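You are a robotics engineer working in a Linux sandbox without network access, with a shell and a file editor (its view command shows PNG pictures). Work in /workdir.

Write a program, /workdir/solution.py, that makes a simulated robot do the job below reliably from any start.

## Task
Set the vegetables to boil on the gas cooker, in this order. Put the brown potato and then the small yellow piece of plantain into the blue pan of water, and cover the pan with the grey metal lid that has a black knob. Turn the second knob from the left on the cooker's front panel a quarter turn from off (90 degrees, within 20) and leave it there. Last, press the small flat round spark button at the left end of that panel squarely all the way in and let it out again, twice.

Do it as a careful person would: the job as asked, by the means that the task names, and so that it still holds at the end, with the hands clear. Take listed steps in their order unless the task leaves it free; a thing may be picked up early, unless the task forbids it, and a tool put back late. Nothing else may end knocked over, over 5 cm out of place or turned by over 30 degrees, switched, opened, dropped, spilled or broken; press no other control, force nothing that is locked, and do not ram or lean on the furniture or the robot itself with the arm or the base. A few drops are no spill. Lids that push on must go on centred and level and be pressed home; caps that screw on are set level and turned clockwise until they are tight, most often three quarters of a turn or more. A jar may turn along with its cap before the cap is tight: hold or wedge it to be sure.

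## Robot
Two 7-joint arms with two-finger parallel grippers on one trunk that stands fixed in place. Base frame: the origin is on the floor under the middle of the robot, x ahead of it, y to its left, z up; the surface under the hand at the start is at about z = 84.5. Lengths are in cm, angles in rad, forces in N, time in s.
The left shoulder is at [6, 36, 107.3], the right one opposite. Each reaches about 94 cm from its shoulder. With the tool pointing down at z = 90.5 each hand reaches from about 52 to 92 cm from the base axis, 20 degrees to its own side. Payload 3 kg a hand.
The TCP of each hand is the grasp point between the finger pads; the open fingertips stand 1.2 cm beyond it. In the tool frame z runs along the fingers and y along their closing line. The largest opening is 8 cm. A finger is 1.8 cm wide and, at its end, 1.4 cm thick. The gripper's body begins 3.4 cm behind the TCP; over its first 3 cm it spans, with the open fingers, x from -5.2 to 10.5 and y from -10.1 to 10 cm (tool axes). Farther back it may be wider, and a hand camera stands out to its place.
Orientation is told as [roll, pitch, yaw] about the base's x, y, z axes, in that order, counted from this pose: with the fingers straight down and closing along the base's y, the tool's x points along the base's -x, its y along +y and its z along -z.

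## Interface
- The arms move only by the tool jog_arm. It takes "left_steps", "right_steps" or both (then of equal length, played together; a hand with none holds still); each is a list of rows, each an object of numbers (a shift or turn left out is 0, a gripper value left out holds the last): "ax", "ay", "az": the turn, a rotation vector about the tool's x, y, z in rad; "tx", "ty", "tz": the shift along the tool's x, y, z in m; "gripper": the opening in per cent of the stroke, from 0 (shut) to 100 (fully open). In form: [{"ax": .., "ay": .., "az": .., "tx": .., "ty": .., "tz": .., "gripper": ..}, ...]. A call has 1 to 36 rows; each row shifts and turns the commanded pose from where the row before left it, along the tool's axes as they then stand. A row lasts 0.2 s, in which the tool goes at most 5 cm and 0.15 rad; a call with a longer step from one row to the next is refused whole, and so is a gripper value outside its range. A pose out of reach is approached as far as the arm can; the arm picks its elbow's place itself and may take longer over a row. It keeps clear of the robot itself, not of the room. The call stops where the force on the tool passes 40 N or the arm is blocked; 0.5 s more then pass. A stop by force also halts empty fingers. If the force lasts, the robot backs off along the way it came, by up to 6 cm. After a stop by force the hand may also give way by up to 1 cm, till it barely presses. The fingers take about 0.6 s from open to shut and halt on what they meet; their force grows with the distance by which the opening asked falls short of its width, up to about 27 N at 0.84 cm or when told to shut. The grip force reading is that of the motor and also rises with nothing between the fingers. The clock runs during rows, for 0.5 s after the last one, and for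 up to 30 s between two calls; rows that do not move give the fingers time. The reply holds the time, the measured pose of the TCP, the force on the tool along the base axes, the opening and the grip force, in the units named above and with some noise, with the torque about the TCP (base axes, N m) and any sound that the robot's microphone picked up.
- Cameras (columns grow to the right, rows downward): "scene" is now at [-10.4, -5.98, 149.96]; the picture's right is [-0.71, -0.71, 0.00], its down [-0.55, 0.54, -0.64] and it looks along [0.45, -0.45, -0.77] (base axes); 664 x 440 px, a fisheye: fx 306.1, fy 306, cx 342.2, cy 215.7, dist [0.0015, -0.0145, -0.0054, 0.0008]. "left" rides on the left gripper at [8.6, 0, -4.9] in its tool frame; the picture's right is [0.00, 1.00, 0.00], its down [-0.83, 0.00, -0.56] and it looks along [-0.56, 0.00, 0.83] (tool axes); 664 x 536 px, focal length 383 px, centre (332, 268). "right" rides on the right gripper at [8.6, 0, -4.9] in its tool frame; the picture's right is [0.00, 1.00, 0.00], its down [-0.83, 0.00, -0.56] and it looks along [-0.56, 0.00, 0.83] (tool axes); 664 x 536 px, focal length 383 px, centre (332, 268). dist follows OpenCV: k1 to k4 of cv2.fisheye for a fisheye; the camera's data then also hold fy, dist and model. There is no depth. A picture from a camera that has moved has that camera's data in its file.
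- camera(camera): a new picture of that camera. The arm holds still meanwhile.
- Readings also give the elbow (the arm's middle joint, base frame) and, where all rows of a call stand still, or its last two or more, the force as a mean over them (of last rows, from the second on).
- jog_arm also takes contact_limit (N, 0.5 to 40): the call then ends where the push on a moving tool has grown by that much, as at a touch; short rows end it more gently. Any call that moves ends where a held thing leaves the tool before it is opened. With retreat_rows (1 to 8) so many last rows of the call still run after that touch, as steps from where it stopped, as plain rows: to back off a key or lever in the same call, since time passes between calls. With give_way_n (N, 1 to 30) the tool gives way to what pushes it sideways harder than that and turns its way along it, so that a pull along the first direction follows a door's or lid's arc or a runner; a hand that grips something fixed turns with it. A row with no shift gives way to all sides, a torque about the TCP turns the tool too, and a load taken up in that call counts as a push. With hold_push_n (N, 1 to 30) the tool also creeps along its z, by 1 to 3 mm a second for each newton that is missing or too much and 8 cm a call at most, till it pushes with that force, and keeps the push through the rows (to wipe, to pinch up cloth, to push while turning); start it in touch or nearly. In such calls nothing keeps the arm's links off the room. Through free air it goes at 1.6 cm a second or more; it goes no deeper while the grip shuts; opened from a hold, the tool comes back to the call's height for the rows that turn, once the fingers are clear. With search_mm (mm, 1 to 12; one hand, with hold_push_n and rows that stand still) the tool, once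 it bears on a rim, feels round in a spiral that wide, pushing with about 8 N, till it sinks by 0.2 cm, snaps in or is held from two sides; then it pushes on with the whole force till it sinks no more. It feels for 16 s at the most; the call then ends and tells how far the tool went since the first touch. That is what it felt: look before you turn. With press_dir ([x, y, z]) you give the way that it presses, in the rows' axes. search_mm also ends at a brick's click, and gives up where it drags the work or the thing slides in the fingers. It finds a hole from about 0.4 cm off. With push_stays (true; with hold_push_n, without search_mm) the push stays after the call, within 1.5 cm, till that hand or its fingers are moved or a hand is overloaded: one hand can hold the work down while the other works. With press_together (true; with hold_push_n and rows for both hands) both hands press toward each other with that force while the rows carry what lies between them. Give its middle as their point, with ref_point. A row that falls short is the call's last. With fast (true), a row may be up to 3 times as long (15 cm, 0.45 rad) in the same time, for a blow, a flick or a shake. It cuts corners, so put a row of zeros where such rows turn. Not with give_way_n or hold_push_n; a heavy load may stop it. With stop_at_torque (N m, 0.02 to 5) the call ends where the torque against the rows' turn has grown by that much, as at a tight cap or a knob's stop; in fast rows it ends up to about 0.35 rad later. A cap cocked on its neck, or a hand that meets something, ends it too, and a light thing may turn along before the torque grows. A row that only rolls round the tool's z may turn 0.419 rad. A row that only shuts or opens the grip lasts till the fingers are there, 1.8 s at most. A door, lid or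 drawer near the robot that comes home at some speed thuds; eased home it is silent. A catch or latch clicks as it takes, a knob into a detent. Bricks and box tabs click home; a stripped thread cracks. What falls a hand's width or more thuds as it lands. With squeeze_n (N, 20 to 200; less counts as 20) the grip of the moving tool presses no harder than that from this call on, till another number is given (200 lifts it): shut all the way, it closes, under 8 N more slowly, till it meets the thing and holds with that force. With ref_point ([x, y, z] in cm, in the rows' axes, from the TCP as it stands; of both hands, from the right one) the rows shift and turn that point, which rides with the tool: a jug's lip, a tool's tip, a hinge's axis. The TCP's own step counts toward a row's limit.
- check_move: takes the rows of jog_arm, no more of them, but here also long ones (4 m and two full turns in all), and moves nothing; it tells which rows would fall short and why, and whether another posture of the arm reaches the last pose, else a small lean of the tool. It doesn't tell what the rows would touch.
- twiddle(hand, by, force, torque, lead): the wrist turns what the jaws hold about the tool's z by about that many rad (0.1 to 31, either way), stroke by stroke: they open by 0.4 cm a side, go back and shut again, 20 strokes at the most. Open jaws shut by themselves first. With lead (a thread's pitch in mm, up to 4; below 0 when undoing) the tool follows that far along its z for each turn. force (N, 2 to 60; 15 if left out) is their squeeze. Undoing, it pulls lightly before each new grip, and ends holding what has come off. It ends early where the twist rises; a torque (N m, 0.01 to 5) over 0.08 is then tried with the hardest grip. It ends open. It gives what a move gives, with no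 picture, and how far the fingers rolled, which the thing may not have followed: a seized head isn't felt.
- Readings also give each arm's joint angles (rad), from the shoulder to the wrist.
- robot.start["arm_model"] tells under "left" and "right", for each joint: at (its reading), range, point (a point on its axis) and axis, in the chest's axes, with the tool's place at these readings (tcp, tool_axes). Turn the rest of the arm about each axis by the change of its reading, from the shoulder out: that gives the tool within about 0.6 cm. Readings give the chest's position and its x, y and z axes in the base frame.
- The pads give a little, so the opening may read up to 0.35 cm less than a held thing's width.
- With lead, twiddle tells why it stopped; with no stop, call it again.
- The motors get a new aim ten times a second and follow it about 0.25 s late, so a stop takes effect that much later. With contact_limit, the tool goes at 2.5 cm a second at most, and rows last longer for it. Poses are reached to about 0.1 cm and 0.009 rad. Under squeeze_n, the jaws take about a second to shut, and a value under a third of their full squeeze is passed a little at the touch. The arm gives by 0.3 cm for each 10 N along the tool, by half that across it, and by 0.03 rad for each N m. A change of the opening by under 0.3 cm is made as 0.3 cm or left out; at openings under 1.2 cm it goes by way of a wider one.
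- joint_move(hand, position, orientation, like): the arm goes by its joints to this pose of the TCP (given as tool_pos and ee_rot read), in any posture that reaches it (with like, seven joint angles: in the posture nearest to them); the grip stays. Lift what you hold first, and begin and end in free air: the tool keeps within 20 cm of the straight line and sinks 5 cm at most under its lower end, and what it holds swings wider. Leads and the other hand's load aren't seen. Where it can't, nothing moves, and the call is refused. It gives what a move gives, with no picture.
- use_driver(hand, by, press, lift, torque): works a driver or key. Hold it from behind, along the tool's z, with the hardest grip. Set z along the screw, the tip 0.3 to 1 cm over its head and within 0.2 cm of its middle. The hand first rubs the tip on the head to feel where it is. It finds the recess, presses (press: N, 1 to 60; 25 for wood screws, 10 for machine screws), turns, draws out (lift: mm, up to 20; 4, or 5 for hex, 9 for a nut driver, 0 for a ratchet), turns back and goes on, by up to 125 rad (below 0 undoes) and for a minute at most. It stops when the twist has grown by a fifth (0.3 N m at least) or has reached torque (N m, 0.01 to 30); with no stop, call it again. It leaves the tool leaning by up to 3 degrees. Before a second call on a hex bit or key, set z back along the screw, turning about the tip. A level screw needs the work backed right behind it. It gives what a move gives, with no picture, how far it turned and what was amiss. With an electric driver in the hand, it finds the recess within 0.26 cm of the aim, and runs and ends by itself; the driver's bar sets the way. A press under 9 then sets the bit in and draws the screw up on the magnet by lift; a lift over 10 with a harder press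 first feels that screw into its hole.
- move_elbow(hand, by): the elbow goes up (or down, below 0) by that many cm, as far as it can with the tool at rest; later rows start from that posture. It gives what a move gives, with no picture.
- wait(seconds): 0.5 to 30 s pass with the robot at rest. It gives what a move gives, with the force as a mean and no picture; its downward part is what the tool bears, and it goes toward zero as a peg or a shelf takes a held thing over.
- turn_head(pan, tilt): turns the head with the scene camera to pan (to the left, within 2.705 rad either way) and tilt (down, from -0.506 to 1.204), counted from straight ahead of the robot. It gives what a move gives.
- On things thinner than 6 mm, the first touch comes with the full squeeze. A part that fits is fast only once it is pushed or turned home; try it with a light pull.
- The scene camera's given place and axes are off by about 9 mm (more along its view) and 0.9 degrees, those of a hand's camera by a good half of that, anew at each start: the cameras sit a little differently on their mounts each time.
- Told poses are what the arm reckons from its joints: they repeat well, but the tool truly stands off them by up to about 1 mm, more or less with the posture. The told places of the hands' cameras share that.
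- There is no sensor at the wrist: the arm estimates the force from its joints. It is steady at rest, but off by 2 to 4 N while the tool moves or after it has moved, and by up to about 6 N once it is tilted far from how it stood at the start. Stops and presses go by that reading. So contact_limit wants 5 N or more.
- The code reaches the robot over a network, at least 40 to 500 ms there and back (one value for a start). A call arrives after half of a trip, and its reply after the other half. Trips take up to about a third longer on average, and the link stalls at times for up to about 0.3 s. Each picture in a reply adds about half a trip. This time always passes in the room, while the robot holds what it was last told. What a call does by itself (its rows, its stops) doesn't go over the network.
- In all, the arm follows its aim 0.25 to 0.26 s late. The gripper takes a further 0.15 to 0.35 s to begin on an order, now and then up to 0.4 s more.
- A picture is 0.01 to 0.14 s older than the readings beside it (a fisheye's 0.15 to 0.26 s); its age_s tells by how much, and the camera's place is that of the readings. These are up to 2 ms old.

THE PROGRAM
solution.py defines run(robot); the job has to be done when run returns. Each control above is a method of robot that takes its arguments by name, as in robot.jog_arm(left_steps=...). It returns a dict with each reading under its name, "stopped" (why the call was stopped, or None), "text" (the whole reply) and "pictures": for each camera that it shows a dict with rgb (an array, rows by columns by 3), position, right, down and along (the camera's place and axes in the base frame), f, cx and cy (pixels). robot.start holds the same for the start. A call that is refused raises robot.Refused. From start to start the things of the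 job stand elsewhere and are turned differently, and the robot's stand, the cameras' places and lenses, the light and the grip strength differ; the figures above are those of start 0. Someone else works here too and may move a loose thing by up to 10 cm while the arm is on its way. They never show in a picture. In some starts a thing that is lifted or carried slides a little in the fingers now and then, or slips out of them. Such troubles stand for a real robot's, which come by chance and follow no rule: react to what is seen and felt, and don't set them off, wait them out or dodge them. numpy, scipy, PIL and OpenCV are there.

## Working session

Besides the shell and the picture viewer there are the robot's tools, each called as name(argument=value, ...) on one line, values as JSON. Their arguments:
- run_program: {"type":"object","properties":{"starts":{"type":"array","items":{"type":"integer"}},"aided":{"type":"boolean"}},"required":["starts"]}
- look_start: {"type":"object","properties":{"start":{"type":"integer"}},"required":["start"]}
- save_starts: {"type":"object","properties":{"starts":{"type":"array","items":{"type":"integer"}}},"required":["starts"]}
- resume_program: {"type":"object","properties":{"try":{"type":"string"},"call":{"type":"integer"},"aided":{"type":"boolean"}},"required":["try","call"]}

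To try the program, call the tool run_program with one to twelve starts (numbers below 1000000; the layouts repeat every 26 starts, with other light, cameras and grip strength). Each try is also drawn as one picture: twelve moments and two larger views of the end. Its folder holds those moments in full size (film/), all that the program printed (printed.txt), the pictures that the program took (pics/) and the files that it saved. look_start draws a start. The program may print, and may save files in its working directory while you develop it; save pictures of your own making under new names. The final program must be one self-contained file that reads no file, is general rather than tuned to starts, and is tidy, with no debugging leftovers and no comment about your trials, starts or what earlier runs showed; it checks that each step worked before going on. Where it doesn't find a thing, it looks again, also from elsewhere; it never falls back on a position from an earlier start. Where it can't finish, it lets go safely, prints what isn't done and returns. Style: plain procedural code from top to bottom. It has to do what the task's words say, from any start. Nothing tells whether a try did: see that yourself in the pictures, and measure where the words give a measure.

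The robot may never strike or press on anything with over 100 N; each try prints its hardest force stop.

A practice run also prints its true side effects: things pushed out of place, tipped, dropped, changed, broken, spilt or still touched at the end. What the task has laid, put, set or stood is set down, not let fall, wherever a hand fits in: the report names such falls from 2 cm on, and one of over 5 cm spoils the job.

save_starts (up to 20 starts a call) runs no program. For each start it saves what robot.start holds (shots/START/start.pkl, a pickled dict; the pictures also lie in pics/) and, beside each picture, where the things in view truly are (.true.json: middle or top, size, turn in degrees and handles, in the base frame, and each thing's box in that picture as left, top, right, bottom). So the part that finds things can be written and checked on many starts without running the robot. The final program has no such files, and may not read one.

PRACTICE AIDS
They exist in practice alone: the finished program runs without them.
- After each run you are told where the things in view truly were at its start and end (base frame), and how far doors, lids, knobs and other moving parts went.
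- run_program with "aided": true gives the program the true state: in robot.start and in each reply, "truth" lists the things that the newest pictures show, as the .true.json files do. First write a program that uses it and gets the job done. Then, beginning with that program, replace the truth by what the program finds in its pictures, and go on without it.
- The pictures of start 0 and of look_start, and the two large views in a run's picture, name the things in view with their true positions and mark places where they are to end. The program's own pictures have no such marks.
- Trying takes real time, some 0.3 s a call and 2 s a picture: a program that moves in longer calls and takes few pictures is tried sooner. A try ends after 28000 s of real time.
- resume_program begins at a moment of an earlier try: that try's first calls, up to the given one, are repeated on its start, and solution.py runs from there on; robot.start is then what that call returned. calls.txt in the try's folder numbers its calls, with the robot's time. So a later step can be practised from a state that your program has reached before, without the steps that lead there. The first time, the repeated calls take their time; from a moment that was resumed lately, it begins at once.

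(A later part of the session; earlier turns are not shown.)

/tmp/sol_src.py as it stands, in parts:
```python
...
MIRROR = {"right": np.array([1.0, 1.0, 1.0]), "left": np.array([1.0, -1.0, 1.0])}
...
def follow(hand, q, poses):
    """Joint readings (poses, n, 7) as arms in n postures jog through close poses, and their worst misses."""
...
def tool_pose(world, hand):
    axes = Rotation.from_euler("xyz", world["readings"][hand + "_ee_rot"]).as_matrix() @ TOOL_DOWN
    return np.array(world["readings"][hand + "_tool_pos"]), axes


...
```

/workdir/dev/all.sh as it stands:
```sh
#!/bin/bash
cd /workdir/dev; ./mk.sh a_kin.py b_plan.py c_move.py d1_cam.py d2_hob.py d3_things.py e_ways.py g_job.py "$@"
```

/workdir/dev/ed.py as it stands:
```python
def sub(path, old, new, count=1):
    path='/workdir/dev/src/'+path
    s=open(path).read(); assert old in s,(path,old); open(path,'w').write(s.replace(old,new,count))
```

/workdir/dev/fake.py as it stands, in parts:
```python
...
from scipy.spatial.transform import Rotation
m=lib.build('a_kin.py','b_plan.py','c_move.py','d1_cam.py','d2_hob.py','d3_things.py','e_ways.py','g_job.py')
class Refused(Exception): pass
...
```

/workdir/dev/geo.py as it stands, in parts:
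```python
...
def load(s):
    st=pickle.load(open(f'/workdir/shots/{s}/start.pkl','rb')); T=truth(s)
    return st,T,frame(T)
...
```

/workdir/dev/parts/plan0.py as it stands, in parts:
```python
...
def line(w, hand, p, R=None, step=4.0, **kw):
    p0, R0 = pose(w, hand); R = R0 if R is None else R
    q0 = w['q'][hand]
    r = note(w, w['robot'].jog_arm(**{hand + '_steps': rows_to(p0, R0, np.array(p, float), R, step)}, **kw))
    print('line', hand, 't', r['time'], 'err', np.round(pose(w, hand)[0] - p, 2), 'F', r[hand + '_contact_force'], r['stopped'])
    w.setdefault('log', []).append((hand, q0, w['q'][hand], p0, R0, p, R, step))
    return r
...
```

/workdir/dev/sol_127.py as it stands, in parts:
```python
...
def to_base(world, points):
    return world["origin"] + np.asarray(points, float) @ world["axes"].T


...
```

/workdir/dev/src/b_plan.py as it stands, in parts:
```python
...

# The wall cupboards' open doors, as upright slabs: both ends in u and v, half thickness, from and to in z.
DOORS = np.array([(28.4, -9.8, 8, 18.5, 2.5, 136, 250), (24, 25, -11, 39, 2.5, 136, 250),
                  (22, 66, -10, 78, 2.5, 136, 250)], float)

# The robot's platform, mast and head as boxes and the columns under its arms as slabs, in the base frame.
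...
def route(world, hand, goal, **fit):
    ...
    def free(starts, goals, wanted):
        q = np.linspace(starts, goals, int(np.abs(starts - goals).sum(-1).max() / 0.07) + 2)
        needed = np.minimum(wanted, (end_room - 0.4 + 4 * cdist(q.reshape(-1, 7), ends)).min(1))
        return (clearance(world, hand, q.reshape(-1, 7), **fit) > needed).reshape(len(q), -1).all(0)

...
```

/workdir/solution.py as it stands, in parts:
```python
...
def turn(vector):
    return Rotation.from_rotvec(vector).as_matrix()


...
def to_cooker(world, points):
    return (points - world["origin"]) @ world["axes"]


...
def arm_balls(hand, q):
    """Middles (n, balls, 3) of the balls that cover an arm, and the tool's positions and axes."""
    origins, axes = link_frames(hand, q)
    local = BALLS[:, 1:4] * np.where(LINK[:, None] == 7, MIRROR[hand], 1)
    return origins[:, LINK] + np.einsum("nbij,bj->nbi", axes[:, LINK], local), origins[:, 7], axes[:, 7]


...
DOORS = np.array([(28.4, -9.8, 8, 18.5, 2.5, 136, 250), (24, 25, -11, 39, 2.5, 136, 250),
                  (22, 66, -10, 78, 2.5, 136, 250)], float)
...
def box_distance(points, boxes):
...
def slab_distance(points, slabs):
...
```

```bash
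cd /workdir; ls shots | tr '\n' ' '; ls -R shots/4 | head -20; python -c "
import json;print(json.dumps(json.load(open('shots/4/pics/000_scene.true.json')))[:1500])" 2>&1 | head; grep -l "glass cupboard" -r --include=*.json --include=*.txt . | head -20
```

```text
0 1 10 104 105 11 114 12 123 13 130 131 14 140 149 15 157 16 17 18 183 19 2 20 21 22 23 24 25 26 27 28 29 3 30 31 32 33 34 35 36 37 38 39 4 40 41 42 43 44 45 46 47 48 49 5 50 51 52 53 6 62 65 68 7 71 78 79 8 88 9 97 shots/4:
mounts.pkl
pics
start.pkl

shots/4/pics:
000_left.json
000_left.png
000_left.true.json
000_right.json
000_right.png
000_right.true.json
000_scene.json
000_scene.png
000_scene.true.json
{"time_s": 0.0, "things": [{"name": "potato", "centre": [88.2, 18.0, 91.0], "size": [7.5, 6.0, 5.4], "yaw": 127.0, "tilt": 27, "foot_top_z": [86.6, 95.3], "box": [160, 207, 178, 227]}, {"name": "milk pan", "centre": [72.0, -24.4, 91.9], "size": [28.4, 13.7, 8.5], "yaw": -90.0, "tilt": 0, "foot_top_z": [87.6, 96.1], "handles": [[72.0, -33.0, 94.9]], "box": [248, 180, 330, 231]}, {"name": "fried plantain piece", "centre": [67.0, 14.1, 89.9], "size": [3.7, 3.7, 2.8], "yaw": -70.0, "tilt": 0, "foot_top_z": [88.5, 91.3], "box": [178, 245, 191, 259]}, {"name": "pot lid", "centre": [79.5, -41.0, 89.9], "size": [16.6, 16.6, 4.6], "yaw": -90.0, "tilt": 0, "foot_top_z": [87.6, 92.2], "handles": [[79.5, -41.0, 91.6]], "box": [305, 175, 349, 201]}, {"name": "front left ring knob", "centre": [53.5, -23.7, 79.8], "handles": [[52.5, -23.7, 80.0]], "moves": "turns", "axis": [0.98, 0.0, -0.22], "pivot": [54.4, -23.7, 79.6], "now": 0.0, "shut_open": [0.0, 150.0], "box": [307, 258, 319, 272]}, {"name": "spark button", "centre": [54.3, -8.4, 79.6], "handles": [[53.9, -8.4, 79.7]], "moves": "slides", "axis": [0.98, 0.0, -0.22],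 "now": -0.0, "shut_open": [0.0, 0.3]}, {"name": "burner cap", "centre": [72.0, -41.0, 86.3], "size": [6.6, 6.6, 0.5], "yaw": -90.0, "tilt": 0, "foot_top_z": [86.1, 86.6], "box": [327, 197, 345, 208]}, {"name": "back right ring knob", "centre": [53.5, -39.7, 79.8], "handles": [[52.5, -39.7, 80.0]], "moves": "turns", "axis": [0.98, 0.0, -0.22], "pivot": [54.4, -39.7, 79.6], 
```

```bash
cd /workdir; cat > dev/w15.py <<'E'
import pickle,sys,json,cv2,numpy as np
sys.path.insert(0,'/workdir')
import solution as S
np.set_printoptions(precision=1,suppress=True,linewidth=200)
for n in range(26):
    st=pickle.load(open(f'/workdir/shots/{n}/start.pkl','rb'))
    th={}
    for c in ('scene','left','right'):
        for t in json.load(open(f'/workdir/shots/{n}/pics/000_{c}.true.json'))['things']: th[t['name']]=t
    kn=th.get('front left ring knob')
    if not kn: print(n,'no knob'); continue
    ax=np.array(kn['axis']); yaw=np.arctan2(ax[1],ax[0]); 
    world=dict(origin=np.r_[kn['centre'][:2],0],axes=S.turn(S.UP*yaw))
    out=[]
    for h in S.HANDS:
        q=np.array(st[h+'_joint angles']); b=S.arm_balls(h,q)[0][0]; loc=S.to_cooker(world,b)
        d=np.array([S.slab_distance(loc,S.DOORS[k:k+1])-S.RADII for k in range(3)]); f=S.box_distance(loc,S.FURNITURE)-S.RADII
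        k,i=np.unravel_index(d.argmin(),d.shape)
        out.append(f"{h} door{k} {d.min():.1f} ball {i} {loc[i]} furn {f.min():.1f}")
    print(n,world['origin'][:2],round(np.degrees(yaw)),*out,sep=' | ')
E
python dev/w15.py
```

```text
0 | [ 31.7 -44. ] | -45 | left door1 10.8 ball 24 [-25.9  27.9 143.1] furn 38.2 | right door0 5.1 ball 24 [  1.8   5.  149.3] furn 12.9
1 | [ 28.1 -68.7] | -45 | left door1 16.9 ball 37 [-26.5  55.3 135.7] furn 42.2 | right door0 15.0 ball 21 [ -6.5  -0.6 140.8] furn 17.1
2 | [58.5 -8.7] | 0 | left door1 0.1 ball 29 [-13.3  34.1 134.7] furn 30.5 | right door0 16.5 ball 37 [  3.8 -10.5 127.9] furn 6.4
3 | [ 53.5 -13.7] | 0 | left door1 -0.1 ball 29 [-14.7  35.  136.4] furn 31.7 | right door0 10.6 ball 37 [  5.5  -3.2 129.8] furn 11.4
4 | [ 53.5 -23.7] | 0 | left door2 -2.0 ball 24 [-12.7  83.2 141.9] furn 13.7 | right door0 19.5 ball 37 [ -1.   -9.  127.4] furn 18.7
5 | [ 48.5 -18.7] | 0 | left door1 0.9 ball 27 [-16.9  36.4 137.6] furn 34.1 | right door0 18.2 ball 37 [ -3.9  -2.3 127. ] furn 15.0
6 | [ 53.5 -13.7] | 0 | left door1 0.7 ball 27 [-16.9  38.6 134.4] furn 34.6 | right door0 14.6 ball 37 [  1.4  -6.6 133.3] furn 11.0
7 | [53.5 -8.7] | 0 | left door1 1.8 ball 29 [-18.2  37.4 135.8] furn 35.3 | right door0 9.0 ball 37 [  9.6  -6.9 131. ] furn 6.4
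8 | [53.5 -3.7] | 0 | left door1 0.4 ball 27 [-13.2  37.1 132.6] furn 30.9 | right door0 21.7 ball 37 [ -8.2  -5.8 135.3] furn 1.4
9 | [ 58.5 -18.7] | 0 | left door2 2.1 ball 24 [-19.5  80.7 144.8] furn 15.7 | right door0 19.1 ball 37 [ -3.   -8.5 136.3] furn 14.4
10 | [ 35.2 -40.4] | -45 | left door1 -0.1 ball 24 [-14.2  32.  146.6] furn 29.0 | right door0 5.4 ball 40 [  9.7  -0.6 133.1] furn 7.3
11 | [58.5 -3.7] | 0 | left door2 9.1 ball 24 [-25.8  72.1 142.9] furn 26.1 | right door0 21.6 ball 37 [ -7.9  -5.9 133.9] furn 1.4
12 | [ 53.5 -23.7] | 0 | left door1 -1.5 ball 27 [-13.   36.2 134.8] furn 30.7 | right door0 8.6 ball 24 [  4.9  -5.3 144.5] furn 12.8
13 | [ 58.5 -48.7] | 0 | left door1 1.1 ball 37 [-17.5  37.7 135.7] furn 30.2 | right door0 25.7 ball 21 [-22.7   4.7 138.4] furn 30.8
14 | [58.5 -3.7] | 0 | left door1 1.8 ball 27 [-17.6  36.  135.2] furn 35.2 | right door0 14.7 ball 37 [ -4.2   1.1 133. ] furn 1.4
15 | [ 53.5 -13.7] | 0 | left door1 0.0 ball 27 [-16.2  37.2 135.5] furn 33.8 | right door0 11.0 ball 37 [  1.3  -0.7 135.6] furn 11.4
16 | [ 63.5 -13.7] | 0 | left door2 8.9 ball 24 [-26.7  78.1 143.5] furn 21.3 | right door0 28.1 ball 37 [-15.5  -4.3 127.3] furn 10.7
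17 | [ 53.5 -13.7] | 0 | left door1 -0.7 ball 29 [-15.7  37.7 135.9] furn 32.8 | right door0 16.7 ball 37 [  0.3  -6.6 128.6] furn 10.9
18 | [ 53.5 -13.7] | 0 | left door1 0.5 ball 27 [-16.9  38.8 135.3] furn 34.6 | right door0 17.2 ball 37 [ -1.   -7.2 131.4] furn 10.8
19 | [ 35.2 -47.5] | -45 | left door1 1.1 ball 37 [-16.   34.5 136.5] furn 35.9 | right door0 7.2 ball 24 [  1.4   2.  148.3] furn 13.4
20 | [58.5 -8.7] | 0 | left door1 0.3 ball 27 [-15.8  38.1 133.7] furn 33.5 | right door0 11.7 ball 37 [  1.   -0.1 131.6] furn 6.4
21 | [ 53.5 -13.7] | 0 | left door1 0.3 ball 27 [-16.7  38.3 137.3] furn 34.1 | right door0 14.9 ball 37 [ -2.2   1.1 127.7] furn 11.4
22 | [53.5 -3.7] | 0 | left door1 0.0 ball 24 [-13.9  31.7 143.6] furn 31.6 | right door0 6.7 ball 37 [  8.6  -2.1 132.3] furn 1.4
23 | [ 53.5 -13.7] | 0 | left door1 3.0 ball 27 [-14.7  33.6 131.6] furn 32.4 | right door0 14.6 ball 37 [ -0.3  -4.2 133.3] furn 11.1
24 | [ 53.5 -13.7] | 0 | left door1 0.2 ball 27 [-16.5  37.9 137.6] furn 33.8 | right door0 5.9 ball 24 [ 11.9 -10.4 143.7] furn 5.8
25 | [58.5 -3.7] | 0 | left door1 2.8 ball 27 [-15.2  31.9 134.9] furn 32.9 | right door0 12.9 ball 37 [  4.3  -6.3 130.3] furn 1.4
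```

```bash
cd /workdir/dev; cat > ../solution.py <<'E'
def run(robot):
    seen = {}
    for pan, tilt in ((0.9, 0.15), (0.3, 0.15), (-0.3, 0.15), (-0.9, 0.15)):
        robot.turn_head(pan=pan, tilt=tilt)
        r = robot.camera(camera="scene")
        for t in r["truth"]:
            if "door" in t["name"] or "left ring knob" in t["name"] and "front" in t["name"]:
                seen[t["name"]] = {k: v for k, v in t.items() if k not in ("box", "name", "moves")}
    for k, v in seen.items():
        print(k, v)
E
```

```text
(no output)
```

run_program(starts=[4,12,10], aided=true)

```text
start 4: the program ran to its end; ended at 7 s after 8 calls; force stops 0; side effects: none; picture: runs/129_start4/film.png
truly, at the start (base frame, cm): potato middle [88.2, 18.0, 91.0], turned 127.0 degrees; milk pan middle [72.0, -24.4, 91.9], turned -90.0 degrees; fried plantain piece middle [67.0, 14.1, 89.9], turned -70.0 degrees; pot lid middle [79.5, -41.0, 89.9], turned -90.0 degrees; front left ring knob middle [53.5, -23.7, 79.8], turned to 0.0 degrees (shut 0.0, open 150.0); spark button middle [54.3, -8.4, 79.6], slid to -0.0 (shut 0.0, open 0.3); burner cap middle [72.0, -41.0, 86.3], turned -90.0 degrees; back right ring knob middle [53.5, -39.7, 79.8], turned to 0.0 degrees (shut 0.0, open 150.0); oven knob middle [53.5, -48.2, 79.8], turned to 0.0 degrees (shut 0.0, open 190.0); front right ring knob middle [53.5, -31.7, 79.8], turned to 0.0 degrees (shut 0.0, open 150.0); pan support middle [83.5, -41.0, 86.1], turned -90.0 degrees
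truly, at the end (base frame, cm): potato middle [88.2, 18.0, 91.0], turned 127.0 degrees; milk pan middle [72.0, -24.4, 91.9], turned -90.0 degrees; fried plantain piece middle [67.0, 14.1, 89.9], turned -70.0 degrees; pot lid middle [79.5, -41.0, 89.9], turned -90.0 degrees; front left ring knob middle [53.5, -23.7, 79.8], turned to 0.0 degrees (shut 0.0, open 150.0); spark button middle [54.3, -8.4, 79.6], slid to -0.0 (shut 0.0, open 0.3); burner cap middle [72.0, -41.0, 86.3], turned -90.0 degrees; back right ring knob middle [53.5, -39.7, 79.8], turned to 0.0 degrees (shut 0.0, open 150.0); oven knob middle [53.5, -48.2, 79.8], turned to 0.0 degrees (shut 0.0, open 190.0); front right ring knob middle [53.5, -31.7, 79.8], turned to 0.0 degrees (shut 0.0, open 150.0); pan support middle [83.5, -41.0, 86.1], turned -90.0 degrees
truly, parts that move: front left ring knob turns from 0 (shut) to 150 (open) degrees: 0 at the start, 0 to 0 on the way, 0 at the end; spark button slides from 0 (shut) to 3 (open) mm: -0 at the start, -0 to -0 on the way, -0 at the end; back right ring knob turns from 0 (shut) to 150 (open) degrees: 0 at the start, 0 to 0 on the way, 0 at the end; oven knob turns from 0 (shut) to 190 (open) degrees: 0 at the start, 0 to 0 on the way, 0 at the end; front right ring knob turns from 0 (shut) to 150 (open) degrees: 0 at the start, 0 to 0 on the way, 0 at the end
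front left ring knob {'centre': [53.5, -23.7, 79.8], 'handles': [[52.5, -23.7, 80.0]], 'axis': [0.98, 0.0, -0.22], 'pivot': [54.4, -23.7, 79.6], 'now': 0.0, 'shut_open': [0.0, 150.0]}

start 12: the program ran to its end; ended at 7 s after 8 calls; force stops 0; side effects: none; picture: runs/129_start12/film.png
truly, at the start (base frame, cm): potato middle [56.8, 17.8, 91.2], turned 0.0 degrees; milk pan middle [72.0, -24.4, 91.9], turned -90.0 degrees; fried plantain piece middle [90.3, 17.0, 89.9], turned 174.0 degrees; pot lid middle [79.5, -41.0, 89.9], turned -90.0 degrees; front left ring knob middle [53.5, -23.7, 79.8], turned to 0.0 degrees (shut 0.0, open 150.0); spark button middle [54.3, -8.4, 79.6], slid to -0.0 (shut 0.0, open 0.3); burner cap middle [72.0, -41.0, 86.3], turned -90.0 degrees; front right ring knob middle [53.5, -31.7, 79.8], turned to 0.0 degrees (shut 0.0, open 150.0); back right ring knob middle [53.5, -39.7, 79.8], turned to 0.0 degrees (shut 0.0, open 150.0); back left ring knob middle [53.5, -15.7, 79.8], turned to 0.0 degrees (shut 0.0, open 150.0); pan support middle [83.5, -17.4, 86.1], turned -90.0 degrees; pan support middle [83.5, -41.0, 86.1], turned -90.0 degrees
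truly, at the end (base frame, cm): potato middle [56.8, 17.8, 91.2], turned 0.0 degrees; milk pan middle [72.0, -24.4, 91.9], turned -90.0 degrees; fried plantain piece middle [90.3, 17.0, 89.9], turned 174.0 degrees; pot lid middle [79.5, -41.0, 89.9], turned -90.0 degrees; front left ring knob middle [53.5, -23.7, 79.8], turned to 0.0 degrees (shut 0.0, open 150.0); spark button middle [54.3, -8.4, 79.6], slid to -0.0 (shut 0.0, open 0.3); burner cap middle [72.0, -41.0, 86.3], turned -90.0 degrees; front right ring knob middle [53.5, -31.7, 79.8], turned to 0.0 degrees (shut 0.0, open 150.0); back right ring knob middle [53.5, -39.7, 79.8], turned to 0.0 degrees (shut 0.0, open 150.0); back left ring knob middle [53.5, -15.7, 79.8], turned to 0.0 degrees (shut 0.0, open 150.0); pan support middle [83.5, -17.4, 86.1], turned -90.0 degrees; pan support middle [83.5, -41.0, 86.1], turned -90.0 degrees
truly, parts that move: front left ring knob turns from 0 (shut) to 150 (open) degrees: 0 at the start, 0 to 0 on the way, 0 at the end; spark button slides from 0 (shut) to 3 (open) mm: -0 at the start, -0 to -0 on the way, -0 at the end; front right ring knob turns from 0 (shut) to 150 (open) degrees: 0 at the start, 0 to 0 on the way, 0 at the end; back right ring knob turns from 0 (shut) to 150 (open) degrees: 0 at the start, 0 to 0 on the way, 0 at the end; back left ring knob turns from 0 (shut) to 150 (open) degrees: 0 at the start, 0 to 0 on the way, 0 at the end
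front left ring knob {'centre': [53.5, -23.7, 79.8], 'handles': [[52.5, -23.7, 80.0]], 'axis': [0.98, 0.0, -0.22], 'pivot': [54.4, -23.7, 79.6], 'now': 0.0, 'shut_open': [0.0, 150.0]}

start 10: the program ran to its end; ended at 7 s after 8 calls; force stops 0; side effects: none; picture: runs/129_start10/film.png
truly, at the start (base frame, cm): potato middle [61.5, -20.0, 91.2], turned 50.0 degrees; milk pan middle [47.8, -54.0, 91.9], turned -135.0 degrees; fried plantain piece middle [82.7, -39.9, 89.9], turned -54.0 degrees; pot lid middle [41.4, -71.1, 89.9], turned -135.0 degrees; front left ring knob middle [35.2, -40.4, 79.8], turned to 0.0 degrees (shut 0.0, open 150.0); spark button middle [46.6, -30.2, 79.6], slid to -0.0 (shut 0.0, open 0.3); burner cap middle [36.1, -65.8, 86.3], turned -135.0 degrees; corner cupboard left door middle [49.9, -50.0, 169.7], turned to 143.0 degrees (shut 0.0, open 146.0)
truly, at the end (base frame, cm): potato middle [61.5, -20.0, 91.2], turned 50.0 degrees; milk pan middle [47.8, -54.0, 91.9], turned -135.0 degrees; fried plantain piece middle [82.7, -39.9, 89.9], turned -54.0 degrees; pot lid middle [41.4, -71.1, 89.9], turned -135.0 degrees; front left ring knob middle [35.2, -40.4, 79.8], turned to 0.0 degrees (shut 0.0, open 150.0); spark button middle [46.6, -30.2, 79.6], slid to -0.0 (shut 0.0, open 0.3); burner cap middle [36.1, -65.8, 86.3], turned -135.0 degrees; corner cupboard left door middle [49.9, -50.0, 169.7], turned to 143.0 degrees (shut 0.0, open 146.0)
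truly, parts that move: front left ring knob turns from 0 (shut) to 150 (open) degrees: 0 at the start, 0 to 0 on the way, 0 at the end; spark button slides from 0 (shut) to 3 (open) mm: -0 at the start, -0 to -0 on the way, -0 at the end; corner cupboard left door turns from 0 (shut) to 146 (open) degrees: 143 at the start, 143 to 143 on the way, 143 at the end
front left ring knob {'centre': [35.2, -40.4, 79.8], 'handles': [[34.5, -39.7, 80.0]], 'axis': [0.69, -0.69, -0.22], 'pivot': [35.9, -41.1, 79.6], 'now': 0.0, 'shut_open': [0.0, 150.0]}
corner cupboard left door {'centre': [49.9, -50.0, 169.7], 'handles': [[54.9, -36.2, 141.2]], 'axis': [0.0, 0.0, -1.0], 'pivot': [48.4, -67.4, 136.2], 'now': 143.0, 'shut_open': [0.0, 146.0]}
```

```bash
cd /workdir/dev; cp sol_127.py ../solution.py; ls ../runs/129_start4/pics ../runs/129_start10/pics; cat > w16.py <<'E'
import pickle,sys,json,cv2,glob,numpy as np
sys.path.insert(0,'/workdir')
import solution as S
def proj(c,P):
    d=np.atleast_2d(P)-c['position']; x,y,z=d@c['right'],d@c['down'],d@c['along']
    r=np.hypot(x,y); th=np.arctan2(r,z); k=c['dist']; t=th*(1+k[0]*th**2+k[1]*th**4+k[2]*th**6+k[3]*th**8)
    return np.c_[c['cx']+c['f']*t*x/r,c['cy']+c['fy']*t*y/r]
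W={4:(53.5,-23.7,0),12:(53.5,-23.7,0),10:(35.2,-40.4,-45)}
def draw(n,i,K=2):
    f=sorted(glob.glob(f'/workdir/runs/129_start{n}/pics/*scene.png'))[i]
    world=dict(origin=np.r_[W[n][:2],0],axes=S.turn(S.UP*np.radians(W[n][2])))
    c={k:np.array(v) for k,v in json.load(open(f[:-3]+'json')).items()}
    im=cv2.resize(cv2.imread(f),None,fx=K,fy=K,interpolation=cv2.INTER_CUBIC)
    for u0,v0,u1,v1,r,z0,z1 in S.DOORS:
        P=np.array([(u0,v0,185),(u0,v0,z0),(u1,v1,z0),(u1,v1,185)])
        P=np.concatenate([np.linspace(a,bb,20) for a,bb in zip(P,P[1:])])
        cv2.polylines(im,[(K*proj(c,S.to_base(world,P))).astype(np.int32)],False,(0,0,255),1)
    return im
if __name__=='__main__':
    cv2.imwrite('/workdir/view/a.png',draw(4,int(sys.argv[1]))); cv2.imwrite('/workdir/view/b.png',draw(10,int(sys.argv[2])))
E
python w16.py 1 1
```

```text
../runs/129_start10/pics:
000_left.json
000_left.png
000_right.json
000_right.png
000_scene.json
000_scene.png
002_scene.json
002_scene.png
004_scene.json
004_scene.png
006_scene.json
006_scene.png
008_scene.json
008_scene.png

../runs/129_start4/pics:
000_left.json
000_left.png
000_right.json
000_right.png
000_scene.json
000_scene.png
002_scene.json
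002_scene.png
004_scene.json
004_scene.png
006_scene.json
006_scene.png
008_scene.json
008_scene.png
```

View /workdir/view/a.png

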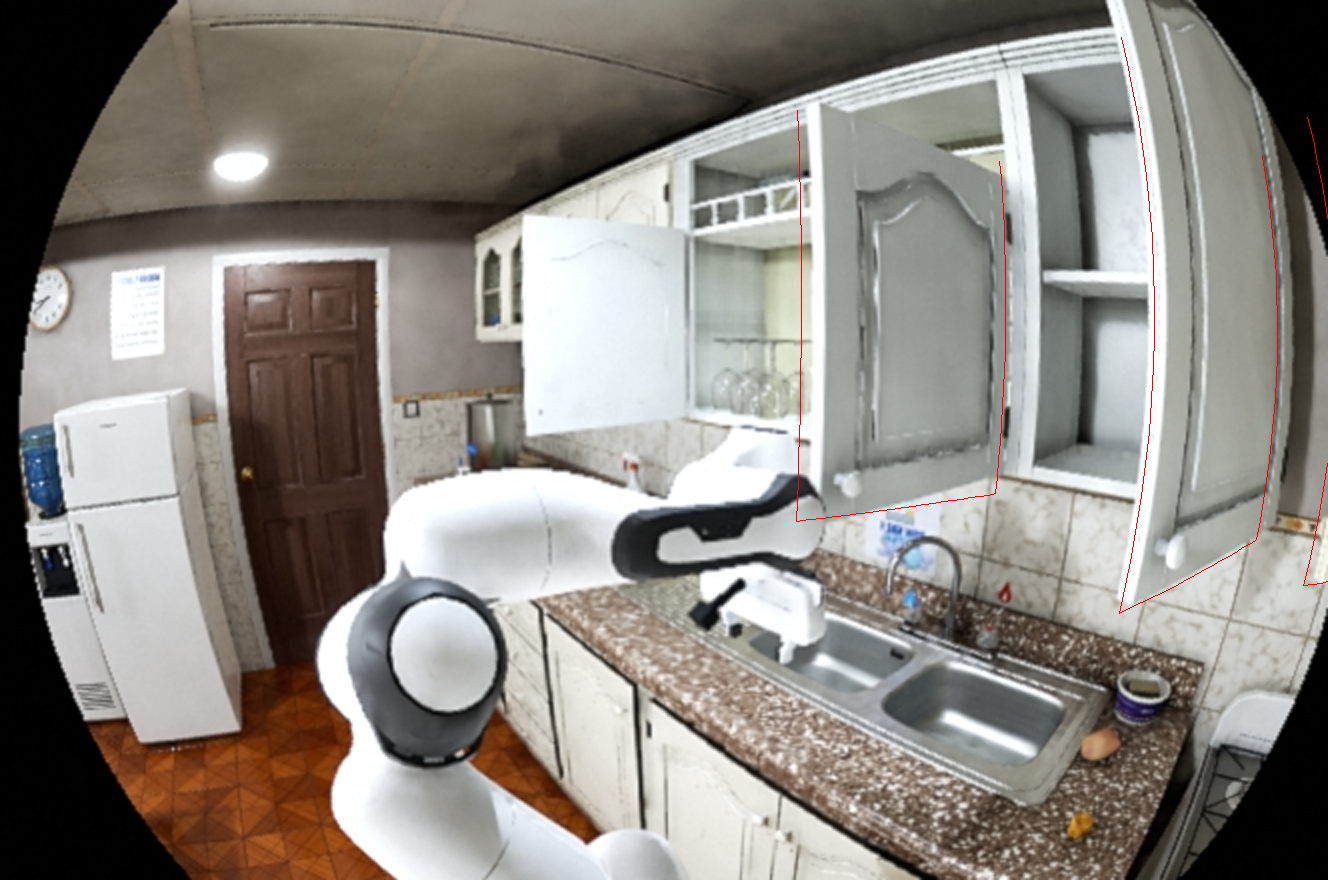

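View /workdir/view/b.png

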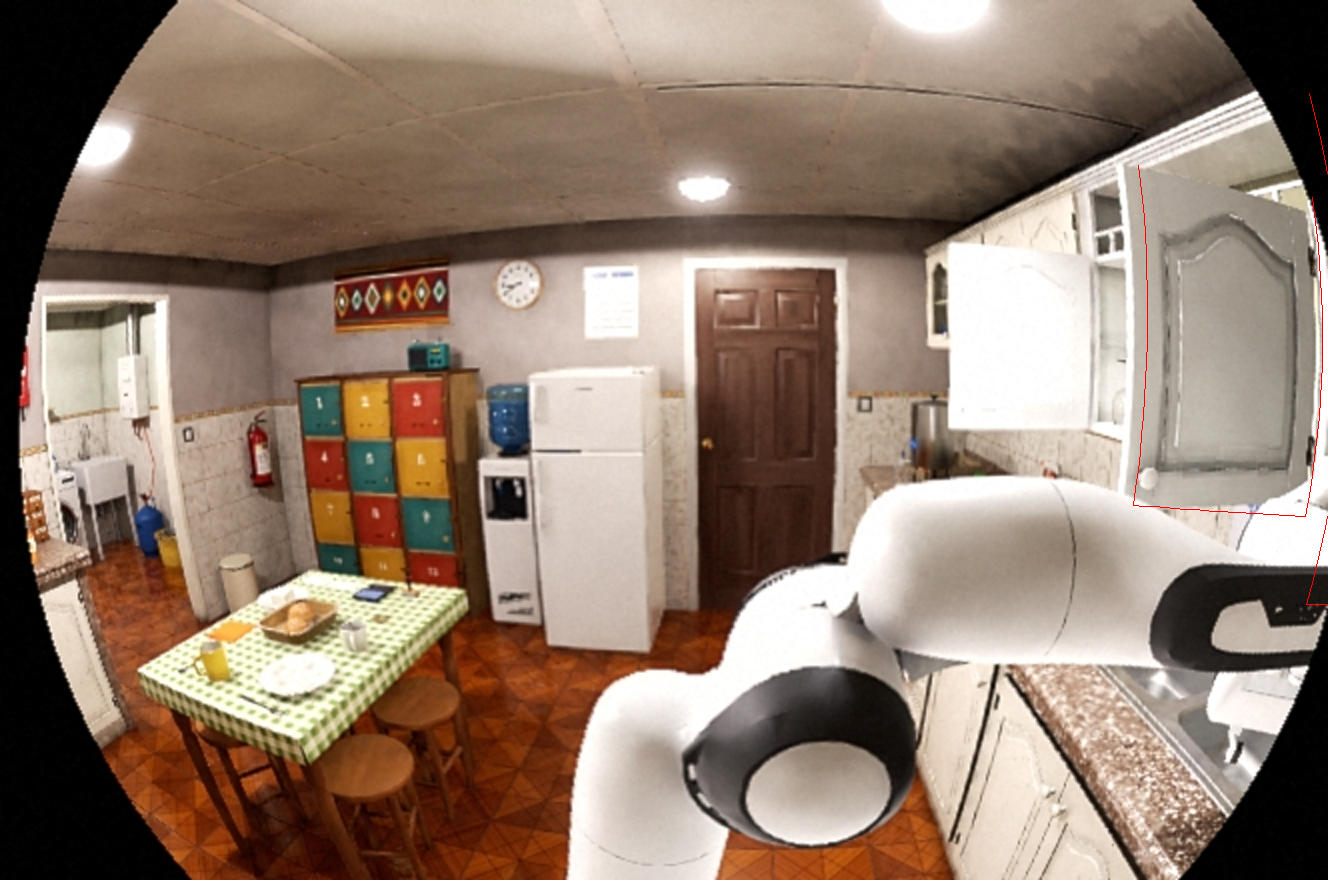

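```bash
cd /workdir/dev; cat > w17.py <<'E'
from w16 import *
S.DOORS=np.array([(28.4,-9.8,7.0,18.3,2.5,136.2,250),(24,25,-11,39,2.5,136.2,250),(28.5,70,-13.3,74.4,2.5,136.2,250)])
ims=[]
for n,i,(x0,y0) in ((4,2,(100,150)),(12,2,(100,150)),(10,2,(220,150)),(10,3,(20,150))):
    im=draw(n,i,3)[3*y0+150:3*y0+570,3*x0:3*x0+1330].copy(); 
    for x in range(0,1330,60): cv2.putText(im,str(x0+x//3),(x,10),0,0.35,(0,255,255),1); cv2.line(im,(x,0),(x,15),(0,255,255),1)
    for y in range(0,420,30): cv2.putText(im,str(y0+50+y//3),(0,y),0,0.35,(0,255,255),1); cv2.line(im,(0,y),(30,y),(0,255,255),1)
    ims.append(im)
cv2.imwrite('/workdir/view/a.png',np.vstack(ims[:2])); cv2.imwrite('/workdir/view/b.png',np.vstack(ims[2:]))
E
python w17.py
```

```text
(no output)
```

View /workdir/view/a.png

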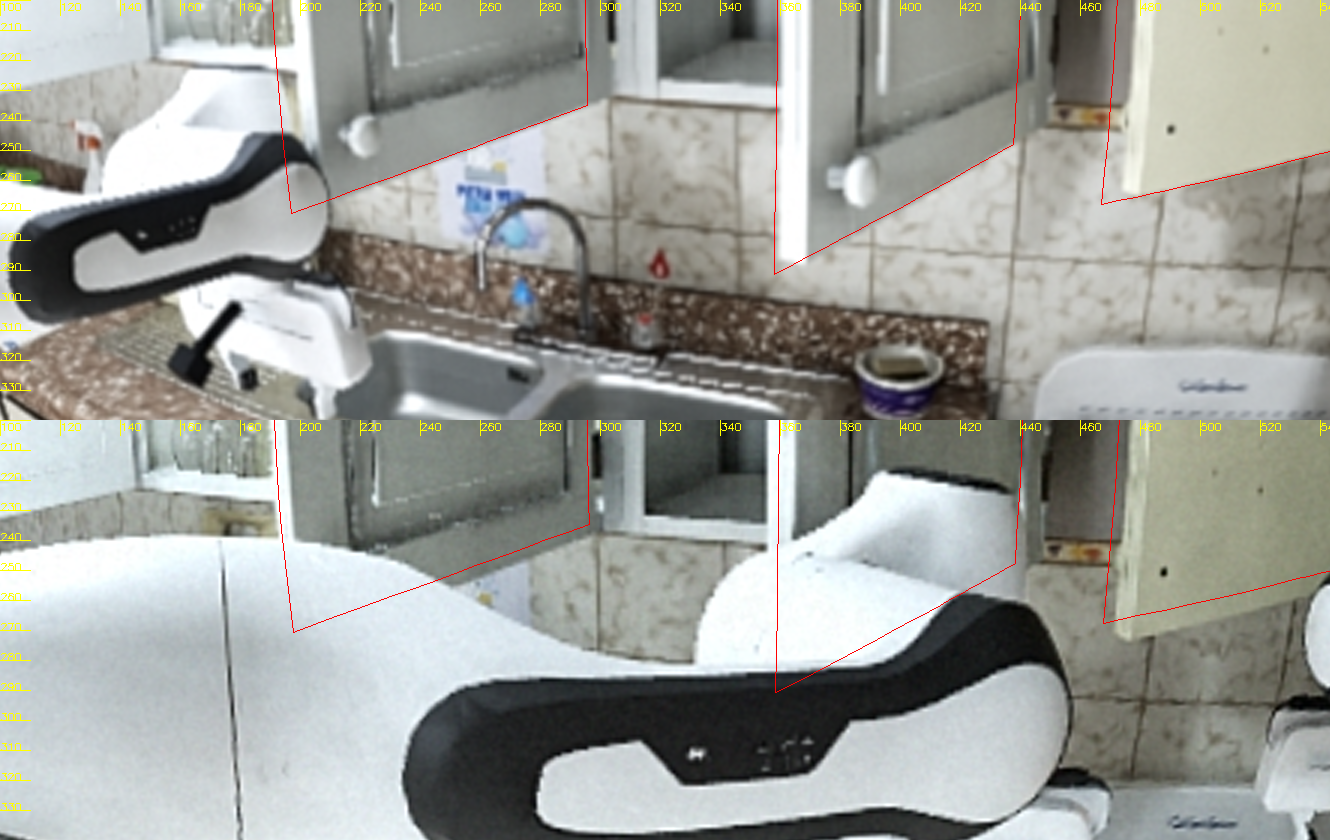

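View /workdir/view/b.png

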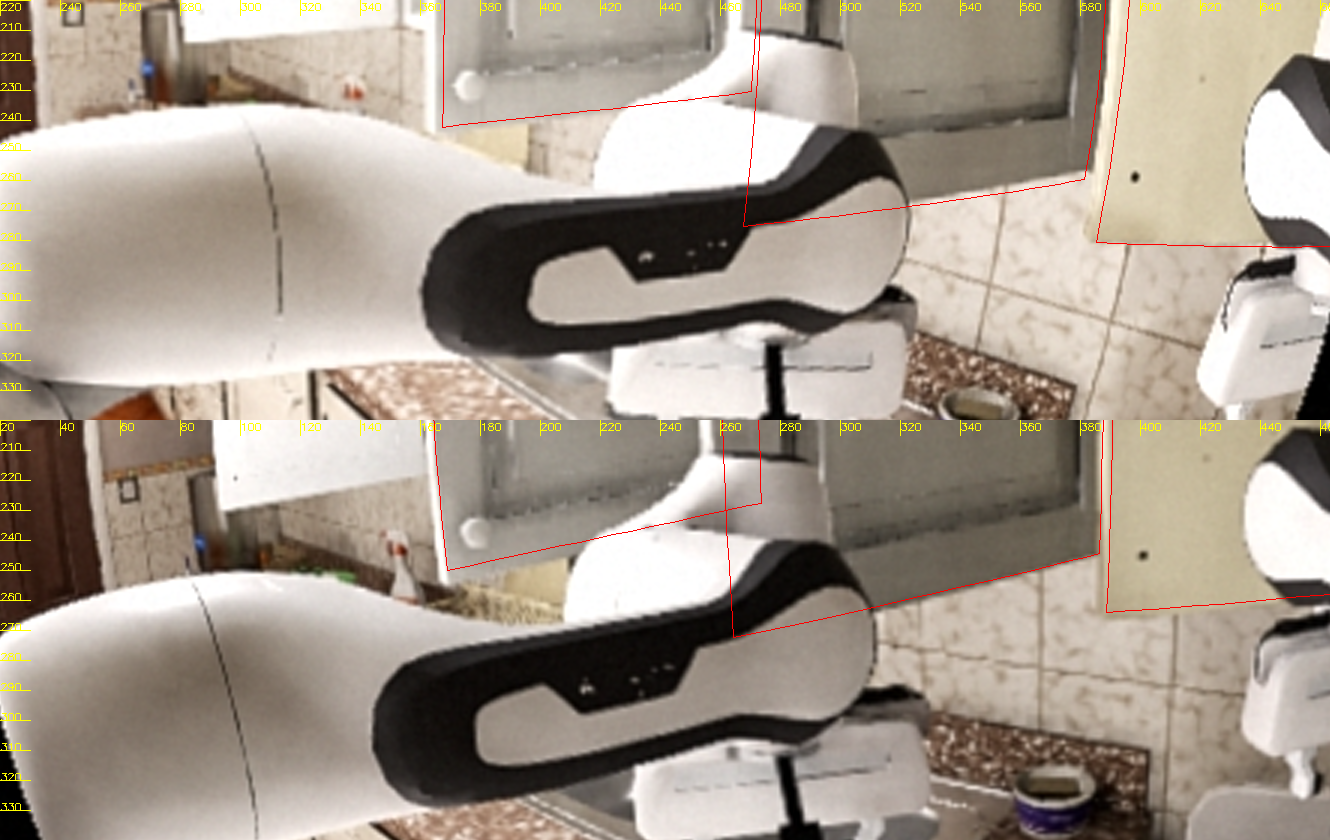

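```bash
cd /workdir/dev; python - <<'E'
from ed import sub
sub('b_plan.py','''# The wall cupboards' open doors, as upright slabs: both ends in u and v, half thickness, from and to in z.
DOORS = np.array([(28.4, -9.8, 8, 18.5, 2.5, 136, 250), (24, 25, -11, 39, 2.5, 136, 250),
                  (22, 66, -10, 78, 2.5, 136, 250)], float)
''','''# The wall cupboards' open doors and their knobs, as upright slabs: both ends in u and v, half thickness,
# from and to in z.
DOORS = np.array([(27.7, -10.3, 7, 17.3, 2.5, 135.5, 250), (9, 15, 11, 17, 2.2, 138, 145),
                  (28.4, 25.5, -11, 39.6, 2.5, 135.5, 250), (-7.7, 38, -8.6, 35.5, 2.2, 138, 145),
                  (28.5, 70, -13, 74.4, 2.5, 135.5, 250), (-9.5, 74, -9.8, 71, 2.2, 138, 145)], float)
''')
sub('b_plan.py','''(end_room - 0.4 + 4 * cdist(q.reshape(-1, 7), ends)).min(1))''','''(end_room - 0.4 + 2.5 * wanted * cdist(q.reshape(-1, 7), ends)).min(1))''')
E
./all.sh z_debug.py; cat fake.py; cat > w18.py <<'E'
import pickle,sys,json,cv2,numpy as np
sys.path.insert(0,'/workdir')
import solution as S
np.set_printoptions(precision=1,suppress=True,linewidth=200)
TRUE=np.array([(27.7,-10.3,6.7,17.5,0.9,136.2,250),(9,15,11,17,1.5,139.7,142.7),(28.4,25.5,-11.3,39.7,0.9,136.2,250),(-7.7,38,-8.6,35.5,1.5,139.7,142.7),(28.5,70,-13.3,74.4,0.9,136.2,250),(-9.5,74,-9.8,71,1.5,139.7,142.7)])
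def layout(n):
    st=pickle.load(open(f'/workdir/shots/{n}/start.pkl','rb'))
    th={}
    for c in ('scene','left','right'):
        for t in json.load(open(f'/workdir/shots/{n}/pics/000_{c}.true.json'))['things']: th[t['name']]=t
    kn=th.get('front left ring knob')
    ax=np.array(kn['axis']); yaw=np.arctan2(ax[1],ax[0]); 
    return st,dict(origin=np.r_[kn['centre'][:2],0],axes=S.turn(S.UP*yaw),readings=st)
def room(world,h,q,D):
    b=S.arm_balls(h,q)[0]; return (S.slab_distance(S.to_cooker(world,b),D)-S.RADII).min(1)
if __name__=='__main__':
  for n in range(26):
    st,world=layout(n); out=[]
    for h in S.HANDS:
        q=np.array(st[h+'_joint angles']); p,a=S.tool_pose(world,h)
        poses=[(p,S.turn(-S.MIRROR[h][1]*x*S.UP)@a) for x in np.linspace(0,1.2,13)]
        tr=S.follow(h,q[None],poses)[0][:,0]
        r=room(world,h,tr,TRUE)
        out.append(f"{h} model {room(world,h,q,S.DOORS)[0]:.1f} true {r[0]:.1f} swing {r[:7].min():.1f} {r.min():.1f}")
    print(n,*out,sep=' | ')
E
python w18.py
```

```text
"""Kinematic stand-in for testing the planner and the job logic with stubbed vision."""
import lib, geo, numpy as np, sys, time, pickle
from scipy.spatial.transform import Rotation
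m=lib.build('a_kin.py','b_plan.py','c_move.py','d1_cam.py','d2_hob.py','d3_things.py','e_ways.py','g_job.py')
class Refused(Exception): pass
class Fake:
    Refused=Refused
    def __init__(s,n,seed=None):
        st,T,(o,R)=geo.load(n); s.w=dict(origin=o,axes=R)
        s.q={h:np.array(st[h+'_joint angles']) for h in m.HANDS}; s.gap={h:8.0 for h in m.HANDS}
        L={k:m.to_cooker(s.w,np.array(T[v]['centre'])) for k,v in (('potato','potato'),('plantain','fried plantain piece')) if v in T}
        s.closing=np.radians(T['potato']['yaw']+97) if 'potato' in T else 0.3
        rng=np.random.default_rng(seed or 0)
        if seed or len(L)<2:
            while True:
                L={'potato':np.array([rng.uniform(4,39),rng.uniform(30,44),91.2]),'plantain':np.array([rng.uniform(3,39),rng.uniform(29,45),89.9])}
                if m.apart(*L.values())>8: break
            s.closing=rng.uniform(0,6.28)
        if seed:
            s.w['origin']=o+np.r_[rng.uniform(-1.5,1.5,2),0]; s.w['axes']=R@m.turn(m.UP*rng.uniform(-.03,.03))
        L['pan']=np.array([18.5,6.3,96.1]); L['lid']=np.array([26,-17.3,91.7])
        s.things={k:m.to_base(s.w,v) for k,v in L.items()}; s.local=L
        s.held=None; s.knob=0; s.clicks=0; s.calls=0; s.events=[]; s.down=False; s.onknob=None; s.worst=(99,None); s.joint=0
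        s.start=s.reply()
    def pose(s,h): o,a=m.link_frames(h,s.q[h]); return o[0,7],a[0,7]
    def reply(s,stopped=None,text=''):
        r=dict(stopped=stopped,text=text); s.calls+=1
        for h in m.HANDS:
            p,a=s.pose(h); r[h+'_tool_pos']=p.tolist(); r[h+'_ee_rot']=Rotation.from_matrix(a@m.TOOL_DOWN).as_euler('xyz').tolist()
            r[h+'_joint angles']=s.q[h].tolist(); r[h+'_gripper_width']=s.gap[h]; r[h+'_grip_force']=7.0 if s.held else 0; r[h+'_contact_force']=[0,0,0]
        return r
    def check(s,h,qs):
        w=dict(s.w,things={n:dict(place=np.array([500,0,90.])) for n in m.SHAPES},held=None,readings=s.reply()); w['in pan']={}; s.calls-=1
        c=m.clearance(w,h,qs,opening=None).min()
        if c<s.worst[0]: s.worst=(round(c,1),h,[f.name for f in __import__('traceback').extract_stack()][3:-2])
    def joint_move(s,hand,position,orientation,like):
        like=np.array(like); qs=np.linspace(s.q[hand],like,12); s.joint+=1
        g=(m.arm_distance(m.arm_balls(hand,qs)[0],m.OTHER[hand],s.q[m.OTHER[hand]])-m.RADII).min()
        if g<0: s.events.append('refused'); raise Refused('no way')
        s.check(hand,qs); s.q[hand]=like; s.carry(hand); return s.reply()
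    def carry(s,h):
        if s.held and s.held[0]==h: s.things[s.held[1]]=s.pose(h)[0]+s.held[2]
    def wait(s,seconds): return s.reply()
    def jog_arm(s,left_steps=None,right_steps=None,**k):
        h='left' if left_steps else 'right'; p,a=s.pose(h); text=''; qs=[s.q[h]]; stop=None
        for row in left_steps or right_steps:
            if 'gripper' in row:
                want=row['gripper']*8/100
                if want<s.gap[h] and not s.held:
                    for n,w in m.WIDTH.items():
                        if np.linalg.norm(s.things[n]-p)<2 and want<w: s.held=(h,n,s.things[n]-p); want=w
                    if np.linalg.norm(m.to_cooker(s.w,p)-m.KNOB)<3 and want<1: s.onknob=a; want=1.0
                elif s.held and s.held[0]==h and want>s.gap[h]:
                    n=s.held[1]; s.held=None
                    if n!='lid': s.things[n][2]=m.LOOKS[n][0]
                elif s.onknob is not None and want>s.gap[h]:
                    s.knob+=m.turn_between(s.onknob,a)@(s.w['axes']@m.PANEL_IN); s.onknob=None
                s.gap[h]=want; continue
            p=p+a@np.array([row.get(x,0) for x in ('tx','ty','tz')])*100; a=a@m.turn([row.get(x,0) for x in ('ax','ay','az')])
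            s.q[h]=np.clip(m.follow(h,s.q[h][None],[(p,a),(p,a)])[0][-1,0],m.LOW,m.HIGH); qs.append(s.q[h]); s.carry(h)
            if s.held and s.held[1]=='lid' and m.apart(s.things['lid'],s.things['pan'])<1 and s.things['lid'][2]<100.3: stop='contact'; break
            d=m.to_cooker(s.w,p+1.2*a[:,2])-m.BUTTON; down=np.linalg.norm(d)<1.5 and d@m.PANEL_IN>0.13
            if down and not s.down: s.clicks+=1; text='heard: click'
            s.down=down
        s.check(h,np.array(qs)); return s.reply(stop,text)
def stub(F):
    def cam(h): p,a=F.pose(h); return dict(position=p+a@m.CAMERA_PLACE,axes=a@m.CAMERA_AXES,f=383,cx=332,cy=268,hand=h)
    def shows(pic,x): c=m.project(pic,x); return 20<c[0]<640 and 20<c[1]<510
    m.snap=lambda w,h: cam(h); m.first_pictures=lambda w: (cam(h) for h in m.HANDS)
    m.find_hob=lambda p:(0.25,F.w['origin'],F.w['axes'])
    m.glimpse=lambda w,p,n,z=None: F.things[n].copy() if shows(p,F.things[n]) else None
    m.pan_rim=lambda p: F.things['pan'].copy() if shows(p,F.things['pan']) or m.apart(p['position'],F.things['pan'])<14 else None
    m.pan_handle=lambda ps,rim: -F.w['axes'][:,1]
    m.sight=lambda w,p,n,near: dict(place=F.things[n].copy(),outline=1,eye=p['position']) if shows(p,F.things[n]) else None
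    m.measure=lambda n,ss: dict(place=F.things[n].copy(),closing=F.closing if n=='potato' else None)
    m.knob_from_aside=lambda p,x: False; m.plantain_in_hand=lambda w,h: bool(F.held); m.read_panel=lambda w,p: F.knob
    if not hasattr(m,'plain_reach'): m.plain_reach=m.reach
    def reach(w,ways,**fit):
        r=m.plain_reach(w,ways,**fit); who=[f.name for f in __import__('traceback').extract_stack()][-5:-1]
        if r is None: F.events.append('None:'+'>'.join(who[-3:]))
        elif who[-1] in ('take','lower_into_pan','turn_knob','press_button'): F.costs.append(f"{who[-1][:4]}{r['hand'][0]}{r['total']:.0f}")
        return r
    m.reach=reach; F.costs=[]
def trial(n,seed=None):
    F=Fake(n,seed); stub(F); t=time.process_time()
    import io,contextlib; out=io.StringIO()
    with contextlib.redirect_stdout(out): m.run(F)
    print(n,seed,'OK' if 'All steps' in out.getvalue() else out.getvalue()[:60],'calls',F.calls,'j',F.joint,'cpu %.0f'%(time.process_time()-t),*F.costs,F.events,F.worst[0],flush=True)
    return F
if __name__=='__main__':
    for a in sys.argv[1:]:
        n,_,seed=a.partition(':'); trial(int(n),int(seed) if seed else None)
0 | left model 11.2 true 12.2 swing 12.2 10.6 | right model 3.7 true 5.2 swing 4.4 1.4
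1 | left model 15.0 true 16.5 swing 14.6 11.8 | right model 13.6 true 15.0 swing 14.6 14.2
2 | left model 0.3 true 1.2 swing 1.2 1.2 | right model 15.3 true 17.1 swing 14.7 14.3
3 | left model 0.3 true 1.9 swing 1.9 1.9 | right model 9.3 true 10.9 swing 8.6 8.3
4 | left model -0.8 true 0.6 swing -0.1 -0.7 | right model 18.2 true 19.9 swing 17.5 17.1
5 | left model 0.9 true 2.5 swing 2.5 2.5 | right model 16.8 true 18.5 swing 16.1 15.8
6 | left model 0.6 true 2.1 swing 2.1 2.1 | right model 13.3 true 15.0 swing 12.3 12.0
7 | left model 2.0 true 3.3 swing 3.3 3.3 | right model 7.8 true 9.5 swing 7.2 6.8
8 | left model -0.9 true 0.1 swing 0.1 0.1 | right model 20.4 true 21.9 swing 19.3 18.9
9 | left model 1.2 true 2.6 swing 2.6 2.6 | right model 17.9 true 19.4 swing 16.7 16.3
10 | left model -0.6 true 0.0 swing 0.0 0.0 | right model 4.1 true 5.8 swing 4.6 1.4
11 | left model 5.2 true 6.5 swing 6.5 6.5 | right model 20.2 true 21.8 swing 19.2 18.8
12 | left model -1.4 true 0.2 swing 0.2 0.2 | right model 7.4 true 9.0 swing 7.1 6.8
13 | left model 0.9 true 2.2 swing -1.8 -2.5 | right model 24.3 true 25.7 swing 25.1 24.5
14 | left model 2.0 true 3.5 swing 3.5 3.5 | right model 13.2 true 14.8 swing 12.2 11.8
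15 | left model 0.2 true 1.7 swing 1.7 1.7 | right model 9.7 true 11.2 swing 8.6 8.2
16 | left model 6.3 true 7.6 swing 7.6 6.8 | right model 26.5 true 28.2 swing 25.6 25.2
17 | left model -0.5 true 0.9 swing 0.9 0.9 | right model 15.4 true 17.1 swing 14.7 14.3
18 | left model 0.5 true 1.9 swing 1.9 1.9 | right model 15.9 true 17.6 swing 15.0 14.7
19 | left model 1.5 true 3.0 swing -1.2 -1.6 | right model 5.8 true 7.3 swing 6.7 3.8
20 | left model 0.1 true 1.6 swing 1.6 1.6 | right model 10.3 true 11.9 swing 9.4 9.0
21 | left model 0.4 true 1.7 swing 1.7 1.7 | right model 13.5 true 15.2 swing 12.9 12.5
22 | left model -1.0 true -0.2 swing -0.2 -0.2 | right model 5.4 true 7.1 swing 4.8 4.4
23 | left model 2.7 true 3.5 swing 3.5 3.5 | right model 13.3 true 14.9 swing 12.3 11.9
24 | left model 0.3 true 1.7 swing 1.7 1.7 | right model 4.9 true 6.5 swing 6.3 6.1
25 | left model 3.2 true 4.7 swing 4.7 4.7 | right model 11.6 true 13.3 swing 10.9 10.5
```

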